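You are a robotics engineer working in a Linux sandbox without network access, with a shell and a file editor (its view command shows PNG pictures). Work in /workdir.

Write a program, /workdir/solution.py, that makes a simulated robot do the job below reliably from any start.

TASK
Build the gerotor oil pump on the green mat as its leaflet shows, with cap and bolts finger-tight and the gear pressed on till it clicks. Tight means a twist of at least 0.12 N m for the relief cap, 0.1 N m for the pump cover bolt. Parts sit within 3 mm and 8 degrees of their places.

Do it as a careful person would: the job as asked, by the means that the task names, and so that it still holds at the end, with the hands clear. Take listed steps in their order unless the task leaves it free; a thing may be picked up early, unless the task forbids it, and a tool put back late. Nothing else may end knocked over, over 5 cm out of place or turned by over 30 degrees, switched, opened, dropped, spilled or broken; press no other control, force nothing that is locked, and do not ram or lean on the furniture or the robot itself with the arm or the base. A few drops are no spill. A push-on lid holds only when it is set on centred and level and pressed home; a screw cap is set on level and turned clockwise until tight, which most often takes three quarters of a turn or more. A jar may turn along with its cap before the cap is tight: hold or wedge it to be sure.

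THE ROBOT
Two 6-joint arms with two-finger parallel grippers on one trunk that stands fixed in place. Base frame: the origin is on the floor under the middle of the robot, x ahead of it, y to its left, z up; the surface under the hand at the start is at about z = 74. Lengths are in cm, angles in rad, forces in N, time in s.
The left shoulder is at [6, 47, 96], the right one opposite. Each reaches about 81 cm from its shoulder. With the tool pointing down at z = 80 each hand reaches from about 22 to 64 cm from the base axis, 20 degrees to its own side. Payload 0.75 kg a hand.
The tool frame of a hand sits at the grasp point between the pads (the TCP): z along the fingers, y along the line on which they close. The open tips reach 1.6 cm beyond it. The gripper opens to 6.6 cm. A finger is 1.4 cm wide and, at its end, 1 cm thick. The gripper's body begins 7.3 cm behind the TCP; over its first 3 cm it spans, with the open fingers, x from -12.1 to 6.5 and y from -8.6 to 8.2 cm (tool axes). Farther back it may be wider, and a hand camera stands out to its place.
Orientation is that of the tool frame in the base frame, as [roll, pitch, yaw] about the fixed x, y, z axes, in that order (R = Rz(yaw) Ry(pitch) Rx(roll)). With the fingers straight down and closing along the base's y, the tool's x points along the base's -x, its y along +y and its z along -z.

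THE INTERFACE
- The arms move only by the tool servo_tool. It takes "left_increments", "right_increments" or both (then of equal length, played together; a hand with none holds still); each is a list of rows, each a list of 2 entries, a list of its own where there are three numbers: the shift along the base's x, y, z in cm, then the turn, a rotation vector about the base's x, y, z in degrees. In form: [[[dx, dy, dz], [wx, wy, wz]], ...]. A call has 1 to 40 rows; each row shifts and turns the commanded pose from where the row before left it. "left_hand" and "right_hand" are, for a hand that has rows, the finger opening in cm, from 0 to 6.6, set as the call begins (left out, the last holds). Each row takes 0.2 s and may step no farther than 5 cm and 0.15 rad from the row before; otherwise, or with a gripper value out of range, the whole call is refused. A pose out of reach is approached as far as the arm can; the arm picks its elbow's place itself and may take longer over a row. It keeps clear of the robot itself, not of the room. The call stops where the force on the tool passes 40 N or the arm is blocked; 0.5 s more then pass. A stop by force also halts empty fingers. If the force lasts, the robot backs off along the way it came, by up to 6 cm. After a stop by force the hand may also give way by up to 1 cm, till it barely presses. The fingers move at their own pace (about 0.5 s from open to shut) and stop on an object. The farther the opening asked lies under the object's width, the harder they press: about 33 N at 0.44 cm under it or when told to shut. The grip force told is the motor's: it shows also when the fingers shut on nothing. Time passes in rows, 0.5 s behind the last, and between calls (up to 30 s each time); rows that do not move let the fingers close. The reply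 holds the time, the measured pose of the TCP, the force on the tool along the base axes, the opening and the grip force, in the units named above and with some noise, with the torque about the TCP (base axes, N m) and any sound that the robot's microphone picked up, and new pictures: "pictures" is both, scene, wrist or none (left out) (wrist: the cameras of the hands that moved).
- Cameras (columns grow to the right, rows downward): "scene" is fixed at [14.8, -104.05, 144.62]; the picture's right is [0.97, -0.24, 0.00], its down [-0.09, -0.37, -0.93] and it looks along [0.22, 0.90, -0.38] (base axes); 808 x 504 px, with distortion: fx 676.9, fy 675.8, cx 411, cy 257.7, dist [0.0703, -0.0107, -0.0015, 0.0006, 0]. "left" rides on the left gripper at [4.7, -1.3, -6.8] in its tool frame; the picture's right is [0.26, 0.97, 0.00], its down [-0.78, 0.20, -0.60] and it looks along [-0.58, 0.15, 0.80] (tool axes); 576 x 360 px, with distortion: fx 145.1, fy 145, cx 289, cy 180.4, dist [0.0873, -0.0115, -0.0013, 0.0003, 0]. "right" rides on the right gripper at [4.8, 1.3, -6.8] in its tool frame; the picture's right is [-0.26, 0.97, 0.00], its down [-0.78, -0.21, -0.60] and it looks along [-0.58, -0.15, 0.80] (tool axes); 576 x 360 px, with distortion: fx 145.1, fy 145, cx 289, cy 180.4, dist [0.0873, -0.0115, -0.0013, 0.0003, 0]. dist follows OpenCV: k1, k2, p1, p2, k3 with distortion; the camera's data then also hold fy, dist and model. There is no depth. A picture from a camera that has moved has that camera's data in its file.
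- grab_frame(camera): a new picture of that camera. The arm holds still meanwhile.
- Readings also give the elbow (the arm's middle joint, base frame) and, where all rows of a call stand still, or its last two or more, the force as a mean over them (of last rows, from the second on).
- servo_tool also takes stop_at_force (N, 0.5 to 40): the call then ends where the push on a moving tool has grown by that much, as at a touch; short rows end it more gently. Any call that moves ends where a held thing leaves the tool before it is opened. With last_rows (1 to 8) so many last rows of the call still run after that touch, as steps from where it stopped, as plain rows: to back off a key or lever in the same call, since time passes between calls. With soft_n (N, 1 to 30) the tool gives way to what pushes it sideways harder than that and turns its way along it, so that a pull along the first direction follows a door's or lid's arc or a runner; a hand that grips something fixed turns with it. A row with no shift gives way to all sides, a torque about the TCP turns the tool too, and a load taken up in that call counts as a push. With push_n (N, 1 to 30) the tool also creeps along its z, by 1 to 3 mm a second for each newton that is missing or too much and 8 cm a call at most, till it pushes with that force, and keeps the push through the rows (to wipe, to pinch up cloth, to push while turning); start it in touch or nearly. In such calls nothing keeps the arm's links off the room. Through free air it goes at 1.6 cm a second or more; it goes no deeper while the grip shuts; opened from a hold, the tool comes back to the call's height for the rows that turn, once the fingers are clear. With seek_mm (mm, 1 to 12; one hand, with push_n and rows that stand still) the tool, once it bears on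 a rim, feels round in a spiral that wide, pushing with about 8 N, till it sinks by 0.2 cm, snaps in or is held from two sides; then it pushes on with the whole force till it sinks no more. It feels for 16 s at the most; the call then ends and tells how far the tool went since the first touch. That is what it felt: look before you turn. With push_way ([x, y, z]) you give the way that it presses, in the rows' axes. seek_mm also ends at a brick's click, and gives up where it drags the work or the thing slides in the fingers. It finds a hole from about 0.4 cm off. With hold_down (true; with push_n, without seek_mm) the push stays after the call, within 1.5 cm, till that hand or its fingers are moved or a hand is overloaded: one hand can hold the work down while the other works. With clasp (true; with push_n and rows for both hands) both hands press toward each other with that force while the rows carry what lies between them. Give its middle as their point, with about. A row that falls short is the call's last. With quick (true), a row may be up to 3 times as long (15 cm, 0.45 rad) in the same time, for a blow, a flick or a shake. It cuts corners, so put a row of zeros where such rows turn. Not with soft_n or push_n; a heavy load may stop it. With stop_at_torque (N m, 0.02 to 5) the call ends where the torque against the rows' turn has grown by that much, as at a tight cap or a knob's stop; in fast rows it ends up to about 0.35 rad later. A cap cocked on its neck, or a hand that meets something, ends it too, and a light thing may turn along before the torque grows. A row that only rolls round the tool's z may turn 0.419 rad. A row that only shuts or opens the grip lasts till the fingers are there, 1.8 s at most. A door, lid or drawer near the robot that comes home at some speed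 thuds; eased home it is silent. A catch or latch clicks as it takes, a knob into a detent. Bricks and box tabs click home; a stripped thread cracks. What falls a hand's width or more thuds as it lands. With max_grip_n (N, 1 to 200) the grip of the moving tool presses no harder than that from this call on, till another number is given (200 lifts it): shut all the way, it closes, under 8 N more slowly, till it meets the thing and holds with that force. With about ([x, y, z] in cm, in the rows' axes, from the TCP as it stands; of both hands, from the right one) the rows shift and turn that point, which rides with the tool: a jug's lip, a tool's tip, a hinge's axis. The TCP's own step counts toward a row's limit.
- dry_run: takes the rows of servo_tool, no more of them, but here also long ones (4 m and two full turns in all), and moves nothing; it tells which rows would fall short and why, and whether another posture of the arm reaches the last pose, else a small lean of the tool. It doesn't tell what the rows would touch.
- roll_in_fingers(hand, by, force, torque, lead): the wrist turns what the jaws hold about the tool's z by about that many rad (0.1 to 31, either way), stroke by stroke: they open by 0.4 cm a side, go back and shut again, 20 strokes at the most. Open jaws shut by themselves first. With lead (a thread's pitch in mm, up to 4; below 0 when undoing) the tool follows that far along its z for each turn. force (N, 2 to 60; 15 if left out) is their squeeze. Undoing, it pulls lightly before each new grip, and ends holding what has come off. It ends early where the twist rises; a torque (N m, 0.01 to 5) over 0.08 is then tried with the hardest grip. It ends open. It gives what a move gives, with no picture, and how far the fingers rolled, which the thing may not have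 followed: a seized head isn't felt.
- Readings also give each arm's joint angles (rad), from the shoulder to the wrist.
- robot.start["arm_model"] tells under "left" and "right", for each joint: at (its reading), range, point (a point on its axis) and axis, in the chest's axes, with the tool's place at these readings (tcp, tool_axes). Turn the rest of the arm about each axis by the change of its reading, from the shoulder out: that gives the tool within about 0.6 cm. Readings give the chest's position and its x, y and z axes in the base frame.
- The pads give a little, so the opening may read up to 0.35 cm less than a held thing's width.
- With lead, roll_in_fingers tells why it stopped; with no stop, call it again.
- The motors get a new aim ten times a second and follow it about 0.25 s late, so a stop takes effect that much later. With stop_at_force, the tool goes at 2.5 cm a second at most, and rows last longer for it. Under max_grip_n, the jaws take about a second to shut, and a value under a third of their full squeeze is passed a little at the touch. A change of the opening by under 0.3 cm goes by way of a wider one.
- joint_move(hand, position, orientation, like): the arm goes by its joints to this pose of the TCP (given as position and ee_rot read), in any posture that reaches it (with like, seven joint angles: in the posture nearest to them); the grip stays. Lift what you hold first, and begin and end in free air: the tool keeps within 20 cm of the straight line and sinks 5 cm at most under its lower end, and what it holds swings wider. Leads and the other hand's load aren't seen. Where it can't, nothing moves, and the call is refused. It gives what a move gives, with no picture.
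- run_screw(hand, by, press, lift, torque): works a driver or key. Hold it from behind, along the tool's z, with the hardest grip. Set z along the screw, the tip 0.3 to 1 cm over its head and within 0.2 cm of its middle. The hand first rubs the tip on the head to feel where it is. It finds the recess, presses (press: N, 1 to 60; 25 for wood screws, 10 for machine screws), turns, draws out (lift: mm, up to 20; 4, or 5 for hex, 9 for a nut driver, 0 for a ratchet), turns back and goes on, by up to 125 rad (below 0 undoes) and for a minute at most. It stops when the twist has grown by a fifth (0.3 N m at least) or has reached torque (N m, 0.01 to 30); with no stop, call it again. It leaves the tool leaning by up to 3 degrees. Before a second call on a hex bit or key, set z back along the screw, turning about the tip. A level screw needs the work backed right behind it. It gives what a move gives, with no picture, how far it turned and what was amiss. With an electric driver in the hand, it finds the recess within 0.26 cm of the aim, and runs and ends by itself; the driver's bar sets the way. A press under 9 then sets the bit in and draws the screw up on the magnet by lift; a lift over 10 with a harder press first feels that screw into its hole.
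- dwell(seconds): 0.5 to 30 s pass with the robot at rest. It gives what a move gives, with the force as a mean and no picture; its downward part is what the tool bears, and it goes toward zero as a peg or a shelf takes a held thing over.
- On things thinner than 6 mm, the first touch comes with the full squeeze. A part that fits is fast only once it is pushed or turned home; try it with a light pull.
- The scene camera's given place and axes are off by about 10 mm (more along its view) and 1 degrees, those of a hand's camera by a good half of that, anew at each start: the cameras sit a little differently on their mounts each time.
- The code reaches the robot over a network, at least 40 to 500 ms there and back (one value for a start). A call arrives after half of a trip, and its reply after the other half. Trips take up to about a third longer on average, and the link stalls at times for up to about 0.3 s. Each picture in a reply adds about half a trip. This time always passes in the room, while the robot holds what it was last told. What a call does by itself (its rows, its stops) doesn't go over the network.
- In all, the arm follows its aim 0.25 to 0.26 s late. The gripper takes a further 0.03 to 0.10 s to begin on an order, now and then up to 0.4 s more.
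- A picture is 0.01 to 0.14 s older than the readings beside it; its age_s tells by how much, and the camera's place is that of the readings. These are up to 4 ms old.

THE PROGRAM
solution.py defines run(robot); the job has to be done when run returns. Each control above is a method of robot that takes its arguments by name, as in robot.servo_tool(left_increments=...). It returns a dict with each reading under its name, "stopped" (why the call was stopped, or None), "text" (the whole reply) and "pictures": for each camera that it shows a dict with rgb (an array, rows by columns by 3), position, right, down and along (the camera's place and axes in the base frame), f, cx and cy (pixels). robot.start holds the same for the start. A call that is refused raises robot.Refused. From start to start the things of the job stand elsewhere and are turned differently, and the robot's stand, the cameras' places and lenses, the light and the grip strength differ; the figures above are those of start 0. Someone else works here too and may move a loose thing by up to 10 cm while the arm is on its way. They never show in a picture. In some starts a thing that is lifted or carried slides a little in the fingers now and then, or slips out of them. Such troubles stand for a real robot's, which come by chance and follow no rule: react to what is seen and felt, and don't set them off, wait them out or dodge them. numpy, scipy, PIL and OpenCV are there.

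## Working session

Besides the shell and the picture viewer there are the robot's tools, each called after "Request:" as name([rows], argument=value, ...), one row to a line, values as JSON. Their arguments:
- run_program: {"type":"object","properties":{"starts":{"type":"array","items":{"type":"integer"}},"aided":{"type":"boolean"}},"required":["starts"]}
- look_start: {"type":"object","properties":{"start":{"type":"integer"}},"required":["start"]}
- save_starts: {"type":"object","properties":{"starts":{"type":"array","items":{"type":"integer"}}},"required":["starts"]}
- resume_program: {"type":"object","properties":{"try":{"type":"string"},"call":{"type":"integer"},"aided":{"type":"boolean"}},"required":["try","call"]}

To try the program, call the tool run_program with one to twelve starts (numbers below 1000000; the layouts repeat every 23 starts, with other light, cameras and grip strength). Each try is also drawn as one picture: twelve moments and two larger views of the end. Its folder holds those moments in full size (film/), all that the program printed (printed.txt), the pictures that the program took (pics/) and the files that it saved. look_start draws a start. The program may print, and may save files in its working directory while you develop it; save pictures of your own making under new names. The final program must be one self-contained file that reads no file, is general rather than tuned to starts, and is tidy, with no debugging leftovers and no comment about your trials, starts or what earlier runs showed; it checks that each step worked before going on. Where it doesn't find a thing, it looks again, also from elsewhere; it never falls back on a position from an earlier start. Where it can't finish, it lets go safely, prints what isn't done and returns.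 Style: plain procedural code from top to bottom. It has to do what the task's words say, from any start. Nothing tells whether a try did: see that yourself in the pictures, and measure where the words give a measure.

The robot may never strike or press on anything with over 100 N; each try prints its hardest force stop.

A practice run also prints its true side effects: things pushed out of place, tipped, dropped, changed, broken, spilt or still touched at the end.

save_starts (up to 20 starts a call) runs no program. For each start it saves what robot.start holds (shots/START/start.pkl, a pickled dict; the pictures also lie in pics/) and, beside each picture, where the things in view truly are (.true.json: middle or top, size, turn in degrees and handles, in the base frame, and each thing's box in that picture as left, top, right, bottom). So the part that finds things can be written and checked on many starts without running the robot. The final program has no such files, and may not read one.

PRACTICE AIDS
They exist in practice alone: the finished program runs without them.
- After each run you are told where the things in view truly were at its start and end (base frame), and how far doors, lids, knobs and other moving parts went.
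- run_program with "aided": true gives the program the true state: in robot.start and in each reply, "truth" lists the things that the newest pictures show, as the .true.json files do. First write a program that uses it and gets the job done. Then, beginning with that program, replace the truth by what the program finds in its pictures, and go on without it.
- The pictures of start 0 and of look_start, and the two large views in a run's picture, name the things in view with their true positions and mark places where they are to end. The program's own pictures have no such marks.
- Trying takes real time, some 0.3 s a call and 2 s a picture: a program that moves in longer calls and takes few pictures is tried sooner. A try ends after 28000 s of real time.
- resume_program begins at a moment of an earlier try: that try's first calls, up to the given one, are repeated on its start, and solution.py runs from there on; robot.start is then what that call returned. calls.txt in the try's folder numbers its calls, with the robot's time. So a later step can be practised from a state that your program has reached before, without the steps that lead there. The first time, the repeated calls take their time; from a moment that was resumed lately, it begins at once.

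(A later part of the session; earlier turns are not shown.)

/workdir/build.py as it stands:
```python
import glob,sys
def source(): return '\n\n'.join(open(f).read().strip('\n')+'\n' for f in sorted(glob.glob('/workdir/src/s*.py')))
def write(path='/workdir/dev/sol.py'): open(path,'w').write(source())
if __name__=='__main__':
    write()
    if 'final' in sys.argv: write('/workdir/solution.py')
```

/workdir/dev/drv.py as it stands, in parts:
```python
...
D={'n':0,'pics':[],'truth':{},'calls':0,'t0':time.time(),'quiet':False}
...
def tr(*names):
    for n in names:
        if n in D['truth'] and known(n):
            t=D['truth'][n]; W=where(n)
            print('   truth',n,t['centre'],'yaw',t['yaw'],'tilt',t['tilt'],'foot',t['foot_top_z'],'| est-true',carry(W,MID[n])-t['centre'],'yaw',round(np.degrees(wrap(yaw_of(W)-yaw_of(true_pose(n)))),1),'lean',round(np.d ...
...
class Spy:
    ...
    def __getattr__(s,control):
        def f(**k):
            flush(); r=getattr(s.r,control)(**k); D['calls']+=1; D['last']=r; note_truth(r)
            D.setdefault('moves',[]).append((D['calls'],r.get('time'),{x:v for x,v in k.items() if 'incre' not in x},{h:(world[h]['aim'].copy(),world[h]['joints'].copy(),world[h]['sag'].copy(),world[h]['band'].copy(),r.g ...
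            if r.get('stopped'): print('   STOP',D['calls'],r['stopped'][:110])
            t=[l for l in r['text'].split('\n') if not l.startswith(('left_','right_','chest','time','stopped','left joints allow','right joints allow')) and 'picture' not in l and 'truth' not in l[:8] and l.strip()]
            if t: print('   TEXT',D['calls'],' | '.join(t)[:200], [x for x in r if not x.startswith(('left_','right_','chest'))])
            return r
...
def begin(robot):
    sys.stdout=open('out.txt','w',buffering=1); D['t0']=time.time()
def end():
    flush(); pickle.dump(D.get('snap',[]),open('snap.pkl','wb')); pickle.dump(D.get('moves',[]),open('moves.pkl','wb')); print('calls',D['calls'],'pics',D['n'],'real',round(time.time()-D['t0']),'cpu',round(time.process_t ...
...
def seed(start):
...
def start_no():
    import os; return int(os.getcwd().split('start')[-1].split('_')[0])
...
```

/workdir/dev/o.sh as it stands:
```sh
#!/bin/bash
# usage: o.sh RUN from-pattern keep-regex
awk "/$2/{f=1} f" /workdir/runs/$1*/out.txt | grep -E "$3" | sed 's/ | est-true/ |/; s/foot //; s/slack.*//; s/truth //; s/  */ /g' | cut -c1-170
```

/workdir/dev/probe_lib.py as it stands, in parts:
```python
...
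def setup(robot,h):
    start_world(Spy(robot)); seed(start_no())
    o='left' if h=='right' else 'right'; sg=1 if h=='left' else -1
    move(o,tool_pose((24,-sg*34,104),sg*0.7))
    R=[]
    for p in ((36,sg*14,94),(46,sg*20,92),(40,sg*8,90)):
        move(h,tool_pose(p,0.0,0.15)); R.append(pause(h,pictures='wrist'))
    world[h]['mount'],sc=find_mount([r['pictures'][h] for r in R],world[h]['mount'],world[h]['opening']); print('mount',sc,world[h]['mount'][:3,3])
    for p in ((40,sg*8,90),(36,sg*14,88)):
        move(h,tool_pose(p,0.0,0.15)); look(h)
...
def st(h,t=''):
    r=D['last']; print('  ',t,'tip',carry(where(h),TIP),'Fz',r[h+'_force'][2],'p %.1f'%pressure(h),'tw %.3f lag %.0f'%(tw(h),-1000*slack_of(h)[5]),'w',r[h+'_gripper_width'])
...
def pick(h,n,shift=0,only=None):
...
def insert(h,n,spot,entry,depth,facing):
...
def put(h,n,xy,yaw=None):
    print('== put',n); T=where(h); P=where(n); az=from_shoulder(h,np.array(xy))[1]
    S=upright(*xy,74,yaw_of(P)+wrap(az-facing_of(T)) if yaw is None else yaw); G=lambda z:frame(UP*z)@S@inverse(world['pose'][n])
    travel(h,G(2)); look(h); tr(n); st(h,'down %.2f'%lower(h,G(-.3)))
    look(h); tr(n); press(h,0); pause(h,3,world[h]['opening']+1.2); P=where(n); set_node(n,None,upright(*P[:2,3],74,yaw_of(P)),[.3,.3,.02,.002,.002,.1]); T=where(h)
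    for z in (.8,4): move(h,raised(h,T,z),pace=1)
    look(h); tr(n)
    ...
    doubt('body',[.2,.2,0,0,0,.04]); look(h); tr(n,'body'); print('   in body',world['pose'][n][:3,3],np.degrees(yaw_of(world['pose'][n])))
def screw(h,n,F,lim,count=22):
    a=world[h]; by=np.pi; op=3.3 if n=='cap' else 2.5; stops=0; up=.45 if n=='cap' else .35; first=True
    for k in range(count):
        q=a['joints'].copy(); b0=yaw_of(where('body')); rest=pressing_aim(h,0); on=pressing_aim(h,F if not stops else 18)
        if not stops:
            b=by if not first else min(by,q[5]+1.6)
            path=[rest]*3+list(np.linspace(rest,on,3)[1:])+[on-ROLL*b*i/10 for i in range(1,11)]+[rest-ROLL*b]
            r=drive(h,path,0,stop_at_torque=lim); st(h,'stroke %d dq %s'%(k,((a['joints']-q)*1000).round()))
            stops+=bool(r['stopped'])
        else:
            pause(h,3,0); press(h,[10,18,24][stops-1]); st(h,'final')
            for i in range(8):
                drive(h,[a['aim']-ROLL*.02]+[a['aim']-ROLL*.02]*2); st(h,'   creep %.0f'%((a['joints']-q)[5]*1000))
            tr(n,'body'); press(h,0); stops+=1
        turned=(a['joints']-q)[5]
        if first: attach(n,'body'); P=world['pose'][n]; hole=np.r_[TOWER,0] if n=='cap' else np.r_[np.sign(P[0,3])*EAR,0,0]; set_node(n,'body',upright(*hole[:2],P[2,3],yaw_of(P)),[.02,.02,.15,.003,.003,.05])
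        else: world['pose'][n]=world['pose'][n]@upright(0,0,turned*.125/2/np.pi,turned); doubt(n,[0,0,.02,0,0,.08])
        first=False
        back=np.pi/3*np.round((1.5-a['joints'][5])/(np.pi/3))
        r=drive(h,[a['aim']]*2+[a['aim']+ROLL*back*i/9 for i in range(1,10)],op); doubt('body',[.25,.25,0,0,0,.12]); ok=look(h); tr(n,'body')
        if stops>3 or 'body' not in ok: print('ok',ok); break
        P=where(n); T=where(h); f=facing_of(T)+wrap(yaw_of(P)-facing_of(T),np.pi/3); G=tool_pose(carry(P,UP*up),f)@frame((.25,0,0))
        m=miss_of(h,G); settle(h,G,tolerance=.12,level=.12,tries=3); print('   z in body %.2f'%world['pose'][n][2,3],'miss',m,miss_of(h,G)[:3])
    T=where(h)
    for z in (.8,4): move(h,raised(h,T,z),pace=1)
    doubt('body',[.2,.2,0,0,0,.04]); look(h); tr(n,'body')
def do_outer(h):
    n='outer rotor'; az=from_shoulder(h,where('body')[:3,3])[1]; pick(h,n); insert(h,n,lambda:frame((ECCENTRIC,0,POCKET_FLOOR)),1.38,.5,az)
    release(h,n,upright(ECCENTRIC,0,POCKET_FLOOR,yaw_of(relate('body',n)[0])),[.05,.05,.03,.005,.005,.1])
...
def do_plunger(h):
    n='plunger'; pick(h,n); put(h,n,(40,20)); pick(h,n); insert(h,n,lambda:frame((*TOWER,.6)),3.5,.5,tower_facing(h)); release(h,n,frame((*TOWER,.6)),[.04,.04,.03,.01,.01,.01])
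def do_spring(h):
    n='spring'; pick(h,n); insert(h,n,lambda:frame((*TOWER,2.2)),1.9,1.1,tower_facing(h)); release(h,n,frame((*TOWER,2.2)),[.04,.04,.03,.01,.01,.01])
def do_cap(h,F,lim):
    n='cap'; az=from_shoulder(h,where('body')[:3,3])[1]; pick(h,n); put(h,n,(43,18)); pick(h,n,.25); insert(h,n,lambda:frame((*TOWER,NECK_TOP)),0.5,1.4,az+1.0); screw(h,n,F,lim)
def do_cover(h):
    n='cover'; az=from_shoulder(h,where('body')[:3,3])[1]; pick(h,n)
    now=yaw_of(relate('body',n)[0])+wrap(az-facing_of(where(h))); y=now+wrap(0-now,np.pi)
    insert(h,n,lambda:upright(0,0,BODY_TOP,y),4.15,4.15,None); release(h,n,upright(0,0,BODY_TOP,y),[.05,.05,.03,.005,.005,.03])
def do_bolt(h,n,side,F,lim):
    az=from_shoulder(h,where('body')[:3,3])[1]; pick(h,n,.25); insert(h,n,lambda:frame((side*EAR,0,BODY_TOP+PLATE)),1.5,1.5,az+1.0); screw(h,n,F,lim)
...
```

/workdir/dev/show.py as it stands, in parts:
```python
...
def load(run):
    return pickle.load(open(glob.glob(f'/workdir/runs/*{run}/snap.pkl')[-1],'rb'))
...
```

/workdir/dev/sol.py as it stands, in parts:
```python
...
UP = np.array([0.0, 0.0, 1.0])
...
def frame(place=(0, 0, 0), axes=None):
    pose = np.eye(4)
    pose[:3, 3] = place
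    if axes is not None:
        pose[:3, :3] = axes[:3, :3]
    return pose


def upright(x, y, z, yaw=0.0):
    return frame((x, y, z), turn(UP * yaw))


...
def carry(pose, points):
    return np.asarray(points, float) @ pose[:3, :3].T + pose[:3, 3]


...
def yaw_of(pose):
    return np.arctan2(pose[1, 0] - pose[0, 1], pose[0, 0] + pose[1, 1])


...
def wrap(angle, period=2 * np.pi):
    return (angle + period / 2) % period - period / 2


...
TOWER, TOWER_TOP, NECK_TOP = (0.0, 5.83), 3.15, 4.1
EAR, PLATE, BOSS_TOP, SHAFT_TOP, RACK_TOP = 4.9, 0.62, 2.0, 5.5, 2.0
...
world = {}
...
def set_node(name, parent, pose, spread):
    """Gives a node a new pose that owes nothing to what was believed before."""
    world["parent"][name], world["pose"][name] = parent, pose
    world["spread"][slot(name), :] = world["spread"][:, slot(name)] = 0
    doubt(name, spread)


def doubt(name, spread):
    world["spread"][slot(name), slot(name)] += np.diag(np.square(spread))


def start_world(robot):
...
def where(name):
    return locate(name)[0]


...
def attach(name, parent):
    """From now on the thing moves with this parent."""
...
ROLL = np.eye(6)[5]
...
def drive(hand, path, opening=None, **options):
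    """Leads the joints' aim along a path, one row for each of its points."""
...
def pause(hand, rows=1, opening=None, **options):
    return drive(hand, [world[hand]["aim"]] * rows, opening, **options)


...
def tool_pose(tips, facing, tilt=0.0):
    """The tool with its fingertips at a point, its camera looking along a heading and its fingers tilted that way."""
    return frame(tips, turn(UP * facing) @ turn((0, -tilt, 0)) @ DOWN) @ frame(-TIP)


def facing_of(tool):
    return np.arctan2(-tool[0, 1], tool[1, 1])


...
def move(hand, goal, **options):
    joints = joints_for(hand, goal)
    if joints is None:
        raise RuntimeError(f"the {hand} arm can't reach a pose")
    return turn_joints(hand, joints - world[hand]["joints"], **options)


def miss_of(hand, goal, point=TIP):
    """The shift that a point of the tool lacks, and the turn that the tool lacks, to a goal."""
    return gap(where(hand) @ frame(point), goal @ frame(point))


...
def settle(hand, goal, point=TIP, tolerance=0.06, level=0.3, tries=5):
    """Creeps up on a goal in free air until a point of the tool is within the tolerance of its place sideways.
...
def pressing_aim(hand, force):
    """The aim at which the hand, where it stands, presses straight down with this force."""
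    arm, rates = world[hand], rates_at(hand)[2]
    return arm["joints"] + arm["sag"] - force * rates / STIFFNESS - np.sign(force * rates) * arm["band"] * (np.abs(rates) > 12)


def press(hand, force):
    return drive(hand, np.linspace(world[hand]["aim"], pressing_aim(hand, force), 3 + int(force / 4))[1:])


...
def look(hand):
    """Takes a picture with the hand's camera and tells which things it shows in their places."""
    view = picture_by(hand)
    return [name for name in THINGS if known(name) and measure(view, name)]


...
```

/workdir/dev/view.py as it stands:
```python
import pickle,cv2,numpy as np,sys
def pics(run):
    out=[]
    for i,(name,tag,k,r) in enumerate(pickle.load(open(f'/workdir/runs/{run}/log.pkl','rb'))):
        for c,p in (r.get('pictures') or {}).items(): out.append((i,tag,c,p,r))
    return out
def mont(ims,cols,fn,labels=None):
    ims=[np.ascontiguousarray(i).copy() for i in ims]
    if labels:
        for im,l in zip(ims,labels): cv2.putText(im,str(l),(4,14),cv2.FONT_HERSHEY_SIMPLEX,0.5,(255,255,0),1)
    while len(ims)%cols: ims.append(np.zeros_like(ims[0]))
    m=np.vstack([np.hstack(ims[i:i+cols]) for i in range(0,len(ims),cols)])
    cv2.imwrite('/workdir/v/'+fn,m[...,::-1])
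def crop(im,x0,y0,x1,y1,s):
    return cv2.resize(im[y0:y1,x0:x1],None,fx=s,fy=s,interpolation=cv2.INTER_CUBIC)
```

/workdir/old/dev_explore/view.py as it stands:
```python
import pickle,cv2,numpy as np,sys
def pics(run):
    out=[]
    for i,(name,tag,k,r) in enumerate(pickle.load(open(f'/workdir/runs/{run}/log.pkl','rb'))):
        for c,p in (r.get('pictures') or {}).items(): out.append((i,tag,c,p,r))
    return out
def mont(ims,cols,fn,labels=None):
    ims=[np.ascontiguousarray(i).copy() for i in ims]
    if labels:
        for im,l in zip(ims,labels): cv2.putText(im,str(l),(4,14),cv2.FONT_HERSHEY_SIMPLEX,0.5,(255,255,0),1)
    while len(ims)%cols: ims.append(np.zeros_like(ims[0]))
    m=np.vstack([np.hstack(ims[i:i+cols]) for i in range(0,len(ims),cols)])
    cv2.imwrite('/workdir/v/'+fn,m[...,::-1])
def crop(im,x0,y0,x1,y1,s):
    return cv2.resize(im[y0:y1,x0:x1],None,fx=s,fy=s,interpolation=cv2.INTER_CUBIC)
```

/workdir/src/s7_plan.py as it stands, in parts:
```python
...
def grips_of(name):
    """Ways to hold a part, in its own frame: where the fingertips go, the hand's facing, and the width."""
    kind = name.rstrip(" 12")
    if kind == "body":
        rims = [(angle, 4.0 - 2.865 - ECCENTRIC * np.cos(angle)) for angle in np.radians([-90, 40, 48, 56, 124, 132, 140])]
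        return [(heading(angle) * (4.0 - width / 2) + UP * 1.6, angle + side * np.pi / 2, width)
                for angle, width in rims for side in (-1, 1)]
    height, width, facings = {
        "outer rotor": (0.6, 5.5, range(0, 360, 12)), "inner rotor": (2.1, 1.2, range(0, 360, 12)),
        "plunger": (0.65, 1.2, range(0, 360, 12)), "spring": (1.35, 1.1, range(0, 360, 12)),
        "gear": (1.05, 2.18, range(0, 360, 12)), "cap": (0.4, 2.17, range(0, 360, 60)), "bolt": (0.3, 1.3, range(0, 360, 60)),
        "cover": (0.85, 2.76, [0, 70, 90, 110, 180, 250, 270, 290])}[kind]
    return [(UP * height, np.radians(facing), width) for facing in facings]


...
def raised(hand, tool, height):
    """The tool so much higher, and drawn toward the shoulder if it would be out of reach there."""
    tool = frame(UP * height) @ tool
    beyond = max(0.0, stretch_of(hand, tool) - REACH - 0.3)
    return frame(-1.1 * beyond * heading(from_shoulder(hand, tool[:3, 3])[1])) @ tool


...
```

```bash
cd /workdir; dev/o.sh 016_start75 "== pick body" "STOP|heard|stroke|final|truth|z in body|ok|press|down|==|shut|lift tip|in hand|Error|grip" | head -90
```

```text
== pick body
grip 0.38399434660278176 (array([2.71, 2.28, 1.6 ]), np.float64(-0.8726646259971648), np.float64(0.9128471114954961)) 0.0
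 body [45.1, 7.0, 76.0] yaw 30.0 tilt 0 [74.0, 78.1] | [ 0.07 -0.09 0.02] yaw -0.4 lean 0.0 
 shut tip [46.77 9.49 75.49] Fz -1.1 p 0.0 tw 0.050 lag -1 w 0.93
 in hand body [ 0.03 -3.52 3.16] axis [ 0.01 0. -1. ]
 lift tip [46.74 9.65 78.67] Fz -12.6 p 0.0 tw -0.001 lag -4 w 0.92
 in hand body [ 0.01 -3.5 3.19] axis [ 0.01 -0. -1. ]
 body [45.1, 7.2, 79.2] yaw 30.0 tilt 1 [77.1, 81.4] | [ 0.07 -0.06 0.05] yaw -0.1 lean 0.8 
== put body
 body [43.5, 14.2, 77.7] yaw 9.0 tilt 0 [75.6, 79.8] | [ 0.09 -0.07 0.02] yaw -0.2 lean 0.1 
 down 0.28 tip [46.35 15.68 75.49] Fz 15.7 p 4.4 tw 0.072 lag -14 w 0.93
 body [43.9, 14.0, 76.0] yaw 9.0 tilt 0 [74.0, 78.1] | [ 0.06 -0.07 0.02] yaw 0.0 lean 0.0 
 body [43.9, 14.0, 76.0] yaw 9.0 tilt 0 [74.0, 78.1] | [ 0.04 -0.13 0.04] yaw 0.1 lean 0.0 
== pick body
grip 0.2549191588200407 (array([2.71, 2.28, 1.6 ]), np.float64(-0.8726646259971648), np.float64(0.9128471114954961)) 0.0
 body [43.9, 14.0, 76.0] yaw 9.0 tilt 0 [74.0, 78.1] | [ 0.03 -0.13 0.04] yaw 0.1 lean 0.0 
 shut tip [46.45 15.52 75.67] Fz -0.8 p 0.0 tw 0.032 lag -4 w 0.85
 in hand body [ 0.25 -3.51 3.33] axis [-0.01 0. -1. ]
 lift tip [46.55 15.45 79.24] Fz -13.2 p 0.0 tw 0.040 lag -2 w 0.85
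 in hand body [ 0.03 -3.49 3.36] axis [-0.02 0. -1. ]
 body [44.1, 13.8, 79.7] yaw 13.0 tilt 1 [77.6, 81.8] | [ 0.13 -0.13 -0.02] yaw -3.2 lean 0.5 
== put body
 body [42.7, 9.2, 78.0] yaw 8.0 tilt 1 [75.8, 80.2] | [ 0.12 -0.28 0.02] yaw -3.4 lean 0.3 
 down 0.31 tip [45.55 10.35 75.69] Fz 11.9 p 5.5 tw -0.007 lag 4 w 0.85
 body [43.0, 9.0, 76.0] yaw 8.0 tilt 0 [74.0, 78.1] | [ 0.04 -0.28 -0.02] yaw -3.2 lean 1.3 
 body [43.0, 9.0, 76.0] yaw 8.0 tilt 0 [74.0, 78.1] | [ 0.01 -0.28 0.05] yaw 0.5 lean 0.0 
== pick cover
grip 0.41925877991868427 (array([0. , 0. , 0.85]), np.float64(3.141592653589793), 2.76) 0.0
 cover [59.0, 27.4, 75.0] yaw 179.0 tilt 0 [74.0, 76.0] | [ 0.04 -0.13 0.01] yaw -0.3 lean 0.2 
 shut tip [59.27 27.19 76.02] Fz -0.1 p -0.0 tw -0.041 lag 0 w 0.0
 in hand cover [0.45 0.1 3.67] axis [-0.01 -0. -1. ]
 lift tip [59.31 27.24 79.58] Fz -6.6 p 0.0 tw 0.020 lag 2 w 0.0
 in hand cover [0.45 0.1 3.67] axis [-0.01 -0. -1. ]
 cover [59.0, 27.4, 75.0] yaw 179.0 tilt 0 [74.0, 76.0] | [ 0.07 -0.09 3.69] yaw -0.3 lean 0.6 
== insert cover
 in hand cover [0.45 0.1 3.67] axis [-0.01 -0. -1. ]
 cover [59.0, 27.4, 75.0] yaw 179.0 tilt 0 [74.0, 76.0] | [-15.91 -19.52 7.17] yaw 9.2 lean 0.9 
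 body [43.0, 9.0, 76.0] yaw 8.0 tilt 0 [74.0, 78.1] | [ 0.01 -0.17 0.06] yaw 0.3 lean 0.0 
 down -0.08 tip [43.21 8.02 78.68] Fz 0.5 p -0.0 tw -0.009 lag 4 w 0.0
 cover [59.0, 27.4, 75.0] yaw 179.0 tilt 0 [74.0, 76.0] | [-16.08 -19.32 2.63] yaw 9.1 lean 0.8 
 body [43.0, 9.0, 76.0] yaw 8.0 tilt 0 [74.0, 78.1] | [ 0.01 -0.17 0.05] yaw 0.3 lean 0.0 
 cover [59.0, 27.4, 75.0] yaw 179.0 tilt 0 [74.0, 76.0] | [-15.83 -19.56 2.75] yaw 9.3 lean 0.0 
 body [43.0, 9.0, 76.0] yaw 8.0 tilt 0 [74.0, 78.1] | [ 0.01 -0.18 0.05] yaw 0.3 lean 0.0 
== pick bolt 1
grip 0.30818428941672005 (array([0. , 0. , 0.3]), np.float64(0.0), 1.3) 0.0
 bolt 1 [32.5, 17.0, 75.8] yaw -90.0 tilt 0 [74.5, 77.1] | [-0. -0.06 -0.02] yaw -0.3 lean 0.0 
 shut tip [32.15 17.36 76.12] Fz -0.1 p 0.0 tw 0.021 lag 1 w 1.57
 in hand bolt 1 [-0.37 0.02 1.82] axis [ 0.01 -0.01 -1. ]
 lift tip [32.07 17.51 79.62] Fz -8.6 p -0.0 tw -0.045 lag 1 w 1.57
 in hand bolt 1 [-0.38 0.02 1.83] axis [ 0.01 -0.01 -1. ]
 bolt 1 [32.3, 17.1, 79.4] yaw -90.0 tilt 1 [78.1, 80.7] | [ 0.07 -0.09 -0.07] yaw -0.5 lean 0.5 
== insert bolt 1
 in hand bolt 1 [-0.39 0.03 1.85] axis [ 0.01 -0.01 -1. ]
 bolt 1 [38.2, 7.1, 79.0] yaw -19.0 tilt 0 [77.7, 80.3] | [ 0.04 -0.02 -0.04] yaw -0.5 lean 0.2 
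 body [43.0, 9.0, 76.0] yaw 8.0 tilt 0 [74.0, 78.1] | [-0.03 -0.2 0.04] yaw 0.0 lean 0.1 
 down 0.79 tip [37.67 7. 78.34] Fz 16.3 p 4.5 tw -0.069 lag -5 w 1.54
 bolt 1 [38.3, 7.2, 78.0] yaw -28.0 tilt 0 [76.7, 79.3] | [-0.09 -0.06 -0.04] yaw 8.2 lean 0.1 
 body [43.0, 8.9, 76.0] yaw 8.0 tilt 0 [74.0, 78.1] | [-0.03 -0.1 0.04] yaw 0.1 lean 0.1 
 stroke 0 dq [ -6. 2. -3. 3. 17. -2675.] tip [38.33 7.61 78.34] Fz -3.3 p 0.0 tw -0.020 lag 0 w 1.53
 bolt 1 [37.9, 7.3, 78.0] yaw 178.0 tilt 0 [76.7, 79.3] | [-0.02 -0.09 -0.08] yaw 5.6 lean 0.1 
 body [42.6, 8.8, 76.0] yaw 5.0 tilt 0 [74.0, 78.1] | [ 0.08 -0.23 0.04] yaw -0.3 lean 0.1 
 z in body 4.13 miss [-0.22 0.26 0.1 0.01 -0.01 -0.06] [-0.1 0.06 -0.02]
 stroke 1 dq [ 2. 1. -1. 12. 13. -3142.] tip [37.92 7.43 78.48] Fz -0.3 p 0.0 tw -0.069 lag -1 w 1.21
 bolt 1 [37.8, 7.5, 77.9] yaw 4.0 tilt 0 [76.6, 79.2] | [ 0.01 -0.14 -0.04] yaw 1.3 lean 0.1 
 body [42.6, 8.8, 76.0] yaw 3.0 tilt 0 [74.0, 78.1] | [ 0.05 -0.23 0.04] yaw -0.1 lean 0.1 
 z in body 4.07 miss [-0.22 0.13 -0.1 -0.01 -0.01 0.02] [ 0.11 -0.12 0.02]
 stroke 2 dq [ -1. 1. -3. 7. 10. -3143.] tip [37.89 7.84 78.41] Fz 0.1 p 0.0 tw 0.015 lag -1 w 1.18
 bolt 1 [37.6, 7.8, 77.9] yaw -174.0 tilt 0 [76.6, 79.2] | [ 0.03 -0.1 -0.11] yaw -2.0 lean 0.1 
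 body [42.5, 8.9, 76.0] yaw 1.0 tilt 0 [74.0, 78.1] | [ 0.02 -0.2 0.04] yaw -0.6 lean 0.1 
 z in body 4.00 miss [-0.03 0.12 -0.07 -0.01 0. -0.02] [0.01 0.1 0.04]
 stroke 3 dq [ -0. 0. -2. 11. 13. -3149.] tip [37.73 7.94 78.34] Fz -1.3 p 0.0 tw -0.069 lag -7 w 1.2
 bolt 1 [37.5, 7.9, 77.8] yaw 5.0 tilt 0 [76.5, 79.1] | [ 0.03 -0.07 -0.07] yaw 1.6 lean 0.1 
 body [42.4, 8.9, 76.0] yaw 0.0 tilt 0 [74.0, 78.1] | [ 0.03 -0.15 0.04] yaw -0.5 lean 0.1 
 z in body 3.94 miss [-0.16 0.26 -0.09 -0.01 0. 0.04] [ 0.08 -0.05 -0.04]
 stroke 4 dq [ -0. 2. -2. 10. 12. -3144.] tip [37.58 8.21 78.29] Fz -0.7 p 0.1 tw -0.068 lag -3 w 1.17
 bolt 1 [37.4, 8.2, 77.8] yaw -173.0 tilt 0 [76.5, 79.1] | [ 0.03 -0.04 -0.12] yaw 1.7 lean 0.1 
 body [42.3, 9.0, 76.0] yaw -2.0 tilt 0 [74.0, 78.1] | [ 0.06 -0.12 0.04] yaw -0.8 lean 0.1 
 z in body 3.89 miss [-0.14 0.21 -0.09 -0.01 -0.01 0.03] [ 0.05 -0. -0.01]
 stroke 5 dq [ -1. 1. -1. 13. 12. -3147.] tip [37.42 8.49 78.2 ] Fz -0.1 p 0.0 tw -0.022 lag -6 w 1.17
 bolt 1 [37.2, 8.5, 77.7] yaw 9.0 tilt 0 [76.4, 79.0] | [ 0.02 -0.04 -0.09] yaw 2.5 lean 0.1 
 body [42.2, 9.1, 76.0] yaw -5.0 tilt 0 [74.0, 78.1] | [-0.02 -0.13 0.04] yaw -0.2 lean 0.1 
 z in body 3.82 miss [-0.21 0.2 -0.03 0. 0.01 0.04] [-0.03 0.02 -0.07]
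 stroke 6 dq [ -0. 1. 2. 13. 7. -3148.] tip [37.26 8.7 78.18] Fz 0.4 p 0.0 tw -0.052 lag -6 w 1.19
 bolt 1 [37.1, 8.7, 77.6] yaw -169.0 tilt 0 [76.3, 78.9] | [ 0.03 -0.06 -0.04] yaw 2.1 lean 0.1 
 body [42.1, 9.1, 76.0] yaw -7.0 tilt 0 [74.0, 78.1] | [ 0.01 -0.12 0.04] yaw -0.1 lean 0.1 
 z in body 3.77 miss [-0.24 0.16 -0.12 -0.01 -0.01 0.03] [ 0.09 -0.08 0.05]
 stroke 7 dq [ -2. 1. -4. 14. 12. -3151.] tip [37.15 9.01 78.12] Fz 0.0 p 0.0 tw -0.059 lag -10 w 1.18
 bolt 1 [37.0, 9.0, 77.6] yaw 13.0 tilt 0 [76.3, 78.9] | [ 0.01 0. -0.11] yaw -0.5 lean 0.1 
 body [42.0, 9.2, 76.0] yaw -10.0 tilt 0 [74.0, 78.1] | [-0.01 -0.09 0.04] yaw 0.2 lean 0.1 
 z in body 3.71 miss [-0.09 0.25 0.08 0. 0. -0.01] [ 0.02 0.09 -0.06]
```

```bash
cd /workdir; sed -i 's/awk "\/$2\/{f=1} f" \/workdir\/runs\/$1\*\/out.txt | /awk "\/$2\/{f=1} f" \/workdir\/runs\/$1*\/out.txt | grep -v "TEXT.*stops so far" | /' dev/o.sh; dev/o.sh 016_start75 "== pick cover" "." | head -12;  dev/o.sh 016_start75 "stroke 7" "STOP|heard|stroke|final|creep|truth bolt|truth body|ok" | cut -c1-110 | head -70
```

```text
== pick cover
grip 0.41925877991868427 (array([0. , 0. , 0.85]), np.float64(3.141592653589793), 2.76) 0.0
 pic 17 call 76 left body:0.76/431/1 cover:0.69/304/0
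 pic 18 call 79 left cover:0.86/289/0
 pic 19 call 81 left cover:0.80/272/0
left 1.1103578044343436 miss [-0.34 0.14 -1.11 0. 0.02 -0. ]
miss [-0.22 0.09 -1.15 0. 0.01 -0. ]
 cover [59.0, 27.4, 75.0] yaw 179.0 tilt 0 [74.0, 76.0] | [ 0.04 -0.13 0.01] yaw -0.3 lean 0.2 
 pic 20 call 86 left cover:0.78/282/0
 shut tip [59.27 27.19 76.02] Fz -0.1 p -0.0 tw -0.041 lag 0 w 0.0
 in hand cover [0.45 0.1 3.67] axis [-0.01 -0. -1. ]
 pic 21 call 88 left cover:0.79/193/0
 stroke 7 dq [ -2. 1. -4. 14. 12. -3151.] tip [37.15 9.01 78.12] Fz 0.0 p 0.0 tw -0.059 lag -10 w 1.18
 bolt 1 [37.0, 9.0, 77.6] yaw 13.0 tilt 0 [76.3, 78.9] | [ 0.01 0. -0.11] yaw -0.5 lean 0.1 
 body [42.0, 9.2, 76.0] yaw -10.0 tilt 0 [74.0, 78.1] | [-0.01 -0.09 0.04] yaw 0.2 lean 0.1 
 stroke 8 dq [ -3. 2. -3. 11. 9. -3153.] tip [37.22 9.22 78.11] Fz -0.3 p 0.0 tw 0.009 lag -12 w 1.18
 bolt 1 [37.0, 9.2, 77.5] yaw -167.0 tilt 0 [76.2, 78.8] | [ 0. -0.08 -0.07] yaw 0.9 lean 0.2 
 body [42.0, 9.3, 76.0] yaw -10.0 tilt 0 [74.0, 78.1] | [-0.01 -0.15 0.03] yaw -0.7 lean 0.1 
 stroke 9 dq [ -0. -0. -2. 17. 17. -3144.] tip [36.96 9.51 78.02] Fz -2.0 p 0.1 tw -0.066 lag -3 w 1.12
 bolt 1 [36.9, 9.6, 77.4] yaw 14.0 tilt 0 [76.1, 78.7] | [ 0.02 -0.04 -0.03] yaw -1.1 lean 0.2 
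 body [41.9, 9.4, 76.0] yaw -14.0 tilt 0 [74.0, 78.1] | [-0. -0.14 0.03] yaw -0.4 lean 0.1 
 stroke 10 dq [ -3. 3. -3. 16. 13. -3154.] tip [36.98 9.83 77.87] Fz -1.2 p 0.1 tw -0.031 lag -13 w 1.19
 bolt 1 [36.9, 9.8, 77.4] yaw -167.0 tilt 0 [76.1, 78.7] | [-0.05 -0.04 -0.09] yaw 0.8 lean 0.2 
 body [41.9, 9.4, 76.0] yaw -16.0 tilt 0 [74.0, 78.1] | [-0.09 -0.11 0.03] yaw -0.4 lean 0.1 
 stroke 11 dq [ -2. 1. -1. 14. 13. -3150.] tip [36.77 10.21 77.71] Fz -1.7 p 0.1 tw -0.001 lag -8 w 1.51
 bolt 1 [36.7, 10.2, 77.3] yaw 12.0 tilt 0 [76.0, 78.6] | [-0.03 -0.05 -0.05] yaw 0.2 lean 0.2 
 body [41.6, 9.5, 76.0] yaw -19.0 tilt 0 [74.0, 78.1] | [-0. -0.12 0.03] yaw -0.8 lean 0.1 
 stroke 12 dq [ -12. 2. -4. 14. 17. -3155.] tip [37.09 10.89 77.84] Fz 0.4 p 0.1 tw -0.036 lag -14 w 1.33
 bolt 1 [36.5, 10.5, 77.3] yaw -65.0 tilt 0 [76.0, 78.6] | [-0.45 -0.82 -0.12] yaw -104.7 lean 0.2 
 body [41.3, 8.9, 76.0] yaw -30.0 tilt 0 [74.0, 78.1] | [-0.34 -0.08 0.03] yaw 9.0 lean 0.1 
ok ['cover', 'outer rotor', 'rack', 'bolt 2']
 bolt 1 [36.5, 10.5, 77.3] yaw -65.0 tilt 0 [76.0, 78.6] | [ 0.01 -0.1 -0.12] yaw -112.9 lean 0.2 
 body [41.3, 8.9, 76.0] yaw -30.0 tilt 0 [74.0, 78.1] | [0.03 0.2 0.03] yaw 4.0 lean 0.1 
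```

```bash
cd /workdir; python3 -c "
import pickle,numpy as np
np.set_printoptions(suppress=True,precision=1,linewidth=200)
M=pickle.load(open('runs/016_start75/moves.pkl','rb'))
for m in M:
    if 72<=m[0]<=88:
        a=m[3]['left']; print(m[0],m[2],'aim-q(before)',(a[0]-a[1])*1000,'sag',a[2]*1000,'F',a[4],a[5])
"; cat dev/show.py | head -30
```

```text
72 {} aim-q(before) [ 3.1 14.3  3.3 -3.  -2.2  4.8] sag [  6.2 -26.5 -10.7  -5.5   2.    9.3] F [4.9, -3.0, -5.9] 0.85
73 {'left_hand': 2.05} aim-q(before) [  6.1 -26.3 -11.2  -5.5   2.3   9.1] sag [  6.2 -26.5 -10.7  -5.5   2.    9.3] F [8.4, -8.2, 0.0] 2.05
74 {} aim-q(before) [  5.5 -27.  -10.7  -5.4   3.3   5.5] sag [  6.2 -26.5 -10.7  -5.5   2.    9.3] F [-0.5, 1.0, -7.2] 2.05
75 {} aim-q(before) [  5.1 -40.6 -13.7  -6.1  -3.6   4.8] sag [  6.2 -22.6  -9.4  -5.5  -2.5   8.5] F [-2.3, 2.1, -7.1] 2.05
76 {'pictures': 'wrist'} aim-q(before) [  5.  -41.9 -15.2  -9.1   3.7   5.6] sag [  6.2 -20.1  -9.2  -6.1  -1.2   8.5] F [-0.1, 1.4, -8.0] 2.05
77 {'left_hand': 4.06} aim-q(before) [  4.8 -42.  -13.4  -9.1   1.9   5.4] sag [  6.2 -20.1  -9.2  -6.1  -1.2   8.5] F [-24.0, 8.8, 0.2] 4.05
78 {'left_hand': 4.06} aim-q(before) [ -2.    3.8 -18.5  -5.2   1.6   5.2] sag [ -0.3 -18.7 -12.1  -4.6  -3.4   1.6] F [5.5, -2.1, 3.9] 4.05
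79 {'pictures': 'wrist'} aim-q(before) [-1.8  4.6 -1.2 -3.4 -6.7 -1.8] sag [ -0.2 -18.3  -9.9  -4.9  -3.    1.6] F [4.6, -2.7, 4.3] 4.05
80 {} aim-q(before) [-1.6  4.1 -2.  -3.4 -5.5 -1.6] sag [ -0.2 -18.3  -9.9  -4.9  -3.    1.6] F [6.2, -2.7, 5.4] 4.05
81 {'pictures': 'wrist'} aim-q(before) [ 2.1  9.2 -7.  -9.2 -2.   3.4] sag [  0.1 -16.1 -11.   -5.8   1.6   2.7] F [6.9, -2.6, 5.3] 4.05
82 {} aim-q(before) [  2.4   9.8 -11.1  -9.2   1.5   3.6] sag [  0.1 -16.1 -11.   -5.8   1.6   2.7] F [-7.1, 2.6, 7.8] 4.05
83 {} aim-q(before) [ 0.6 15.5 -6.  -0.5 -5.8  2.9] sag [  0.1 -16.1 -11.   -5.8   1.6   2.7] F [-12.3, 4.2, 9.1] 4.05
84 {} aim-q(before) [  1.6  20.5 -14.9  -1.6  -3.5   0.4] sag [  0.1 -16.1 -11.   -5.8   1.6   2.7] F [5.3, -4.0, 10.4] 4.05
85 {} aim-q(before) [-2.2 21.6  4.2 -0.9 -1.9 -3. ] sag [  0.1 -16.1 -11.   -5.8   1.6   2.7] F [-14.6, 5.5, 0.2] 4.05
86 {'pictures': 'wrist'} aim-q(before) [ -0.4 -15.3 -12.3  -4.6  -3.6   3.9] sag [  0.1 -16.1 -11.   -5.8   1.6   2.7] F [-9.2, 3.1, -0.7] 4.05
87 {'left_hand': 0.0} aim-q(before) [ -0.4 -14.8 -12.2  -4.6  -4.2   4. ] sag [  0.1 -16.1 -11.   -5.8   1.6   2.7] F [9.2, -4.1, -0.1] 0.0
88 {'pictures': 'wrist'} aim-q(before) [ -1.4 -13.9 -13.4  -0.9  -3.1   2.7] sag [  0.1 -16.1 -11.   -5.8   1.6   2.7] F [8.8, -2.8, -0.7] 0.0
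import sys,pickle,glob
from sol import *
from view import mont
def load(run):
    return pickle.load(open(glob.glob(f'/workdir/runs/*{run}/snap.pkl')[-1],'rb'))
def restore(s,key='after'):
    import copy
    world.clear(); world.update(copy.deepcopy(s.get(key,s['world']))); return hand_view(s['hand'],{'pictures':{s['hand']:s['picture']}})
def draw(s,c=(288,130),h=(110,90),sc=2.6,key='after',dots=True):
    v=restore(s,key); cam=v['back']@inverse(where(v['hand']))
    M=np.array([[sc,0,-(c[0]-h[0])*sc],[0,sc,-(c[1]-h[1])*sc]],float)
    im=cv2.warpAffine(s['picture']['rgb'],M,(int(2*h[0]*sc),int(2*h[1]*sc)),flags=cv2.INTER_CUBIC)
    for n,col in zip(THINGS,[(255,0,0),(0,255,255),(255,0,255),(255,128,0),(0,0,255),(255,0,255),(0,90,255),(0,0,255),(0,0,255),(0,255,255),(0,255,255)]):
        if known(n) and dots:
            for p in outline_in(v,cam@where(n),shape_of(n),screens_for(v,n,cam@where(n)))['pixels']:
                q=M@np.r_[p,1]; cv2.circle(im,(int(q[0]*16),int(q[1]*16)),10,col,-1,cv2.LINE_AA,4)
    return im
if __name__=='__main__':
    S=load(sys.argv[1]); ids=[int(a) for a in sys.argv[2].split(',')]; mode=sys.argv[3] if len(sys.argv)>3 else ''
    k={}
    if 'f' in mode: k=dict(c=(288,180),h=(288,180),sc=1)
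    if 'w' in mode: k=dict(c=(288,110),h=(200,110),sc=1.5)
    if 'z' in mode: k=dict(c=(288,140),h=(55,50),sc=4.4)
    mont([draw(S[i],dots='n' not in mode,key='world' if 'b' in mode else 'after',**k) for i in ids],min(len(ids),3 if 'z' in mode else 2),'a.png',ids)
```

```bash
cd /workdir; python3 -c "
import pickle,numpy as np
np.set_printoptions(suppress=True,precision=1,linewidth=200)
M=pickle.load(open('runs/016_start75/moves.pkl','rb'))
q0=M[78][3]['left'][1]
for m in M:
    if 78<=m[0]<=88:
        a=m[3]['left']; print(m[0],'aim',(a[0]-q0)*1000,'q',(a[1]-q0)*1000,'band',a[3]*1000)
"; cd dev; python3 show.py 016_start75 19,20,21 z
```

```text
78 aim [  4.2 -11.4 -17.7  -9.4  25.1  10. ] q [  6.3 -15.3   0.8  -4.2  23.5   4.7] band [ 1.7 22.6  6.4  2.9  4.9  3.6]
79 aim [-1.8  4.6 -1.2 -3.4 -6.7 -1.8] q [0. 0. 0. 0. 0. 0.] band [ 1.7 23.   8.6  2.6  4.6  3.6]
80 aim [-1.8  4.6 -1.2 -3.4 -6.7 -1.8] q [-0.2  0.5  0.8 -0.  -1.3 -0.1] band [ 1.7 23.   8.6  2.6  4.6  3.6]
81 aim [  2.5  43.   10.1  -9.6 -53.1  -2.1] q [  0.4  33.8  17.2  -0.4 -51.1  -5.4] band [ 2.  25.3  7.5  3.4  3.6  2.5]
82 aim [  2.5  43.   10.1  -9.6 -53.1  -2.1] q [  0.1  33.2  21.2  -0.4 -54.5  -5.7] band [ 2.  25.3  7.5  3.4  3.6  2.5]
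83 aim [  3.2  52.3  17.7 -10.5 -65.2   2.9] q [  2.6  36.8  23.7 -10.  -59.4  -0. ] band [ 2.  25.3  7.5  3.4  3.6  2.5]
84 aim [  4.9  63.    4.   -8.5 -73.2   7.4] q [  3.3  42.4  18.9  -6.9 -69.7   6.9] band [ 2.  25.3  7.5  3.4  3.6  2.5]
85 aim [  0.8  66.8  26.3  -7.4 -85.2   3.8] q [  3.   45.3  22.1  -6.5 -83.2   6.9] band [ 2.  25.3  7.5  3.4  3.6  2.5]
86 aim [  3.1  29.2  11.  -12.3 -81.7   9.6] q [  3.5  44.5  23.3  -7.7 -78.    5.7] band [ 2.  25.3  7.5  3.4  3.6  2.5]
87 aim [  3.1  29.2  11.  -12.3 -81.7   9.6] q [  3.5  44.   23.3  -7.7 -77.5   5.6] band [ 2.  25.3  7.5  3.4  3.6  2.5]
88 aim [  3.1  29.2  11.  -12.3 -81.7   9.6] q [  4.5  43.1  24.4 -11.4 -78.6   6.9] band [ 2.  25.3  7.5  3.4  3.6  2.5]
```

View /workdir/v/a.png

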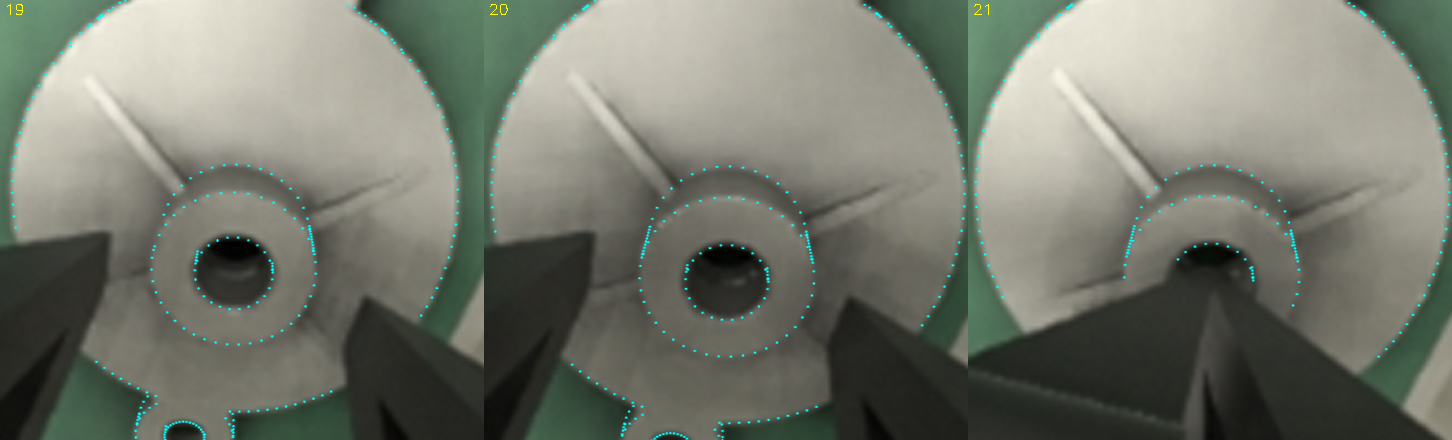

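```bash
cd /workdir
python3 - <<'E'
import re
s=open('dev/drv.py').read()
s=s.replace("'stopped','left joints allow'","'stopped','stops so far','left joints allow'").replace("' | '.join(t)[:200], [x for x in r if not x.startswith(('left_','right_','chest'))])","' | '.join(t)[:160])")
open('dev/drv.py','w').write(s)
s=open('src/s7_plan.py').read()
s=s.replace('"bolt": (0.3, 1.3','"bolt": (0.5, 1.3')
open('src/s7_plan.py','w').write(s)
s=open('dev/probe_lib.py').read()
a=s.index('def screw('); b=s.index('def do_outer')
s=s[:a]+'''def screw(h,n,F,lim,count=24):
    a=world[h]; op=3.3 if n=='cap' else 2.5; stops=0; up=.5 if n=='cap' else .55; first=True
    for k in range(count):
        q=a['joints'].copy(); b0=yaw_of(where('body')); rest=pressing_aim(h,0); on=pressing_aim(h,(F if k else 4) if not stops else 19)
        drive(h,[rest]*3+list(np.linspace(rest,on,5)[1:]),0); st(h,'pressed')
        if not stops:
            b=np.pi if not first else min(np.pi,q[5]+1.6)
            r=drive(h,[on-ROLL*b*i/12 for i in range(1,13)],stop_at_torque=lim); st(h,'stroke %d dq %s'%(k,((a['joints']-q)*1000).round()))
            stops+=bool(r['stopped'])
        else:
            for i in range(10):
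                drive(h,[a['aim']-ROLL*.015*stops]*3); st(h,'   creep %.0f'%((a['joints']-q)[5]*1000))
                if i%3==0: pause(h,pictures='wrist'); print('      yaws',D['truth']['body']['yaw'],[t['yaw'] for t in D['last']['truth'] if ('bolt' in t['name'] and t['centre'][0]>35) or t['name']=='relief cap'])
            stops+=1
        press(h,0)
        turned=(a['joints']-q)[5]
        if first: attach(n,'body'); P=world['pose'][n]; hole=np.r_[TOWER,0] if n=='cap' else np.r_[np.sign(P[0,3])*EAR,0,0]; set_node(n,'body',upright(*hole[:2],P[2,3],yaw_of(P)),[.02,.02,.15,.003,.003,.05])
        else: world['pose'][n]=world['pose'][n]@upright(0,0,turned*.125/2/np.pi,turned); doubt(n,[0,0,.02,0,0,.08])
        first=False
        back=np.pi/3*np.round((1.5-a['joints'][5])/(np.pi/3))
        r=drive(h,[a['aim']]*2+[a['aim']+ROLL*back*i/9 for i in range(1,10)],op); doubt('body',[.25,.25,0,0,0,.12]); ok=look(h); tr(n,'body')
        if stops>3 or 'body' not in ok: print('ok',ok); break
        if abs(wrap(yaw_of(where('body'))-b0))>.15 and not stops: stops=1
        P=where(n); T=where(h); f=facing_of(T)+wrap(yaw_of(P)-facing_of(T),np.pi/3); G=tool_pose(carry(P,UP*up),f)@frame((.25,0,0))
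        m=miss_of(h,G); settle(h,G,tolerance=.12,level=.12,tries=3); print('   z in body %.2f'%world['pose'][n][2,3],'miss',m,miss_of(h,G)[:3])
    T=where(h)
    for z in (.8,4): move(h,raised(h,T,z),pace=1)
    doubt('body',[.2,.2,0,0,0,.04]); look(h); tr(n,'body')
'''+s[b:]
s=s.replace("start_world(Spy(robot)); seed(start_no())","""start_world(Spy(robot)); seed(start_no())
    world['walls']=carry(where('rack'),[(x,y,z) for x in np.arange(-15,45,1.5) for y,z in [(34.5,z) for z in range(0,9)]+[(35.4+.725*z,8+z) for z in range(0,26)]])""")
s=s.replace("put(h,n,(43,18)); pick(h,n,.25)","pass").replace("pick(h,n); pass; insert","pick(h,n,.25); insert")
open('dev/probe_lib.py','w').write(s)
E
grep -n "def do_cap" -A1 dev/probe_lib.py; python3 build.py; cat > solution.py <<'E'
import sys; sys.path.insert(0,'/workdir/dev')
from probe_lib import *
def run(robot):
    begin(robot)
    try:
        h='left'; setup(robot,h); s=start_no()
        if s==29: do_cap(h,16,.14)
        if s==6: do_plunger(h); do_spring(h); do_cap(h,10,.1)
        if s==75: do_cover(h); do_bolt(h,'bolt 1',-1,16,.12)
    except Exception: traceback.print_exc(file=sys.stdout)
    finally: end()
E
```

```text
106:def do_cap(h,F,lim):
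107-    n='cap'; az=from_shoulder(h,where('body')[:3,3])[1]; pick(h,n,.25); insert(h,n,lambda:frame((*TOWER,NECK_TOP)),0.5,1.4,az+1.0); screw(h,n,F,lim)
```

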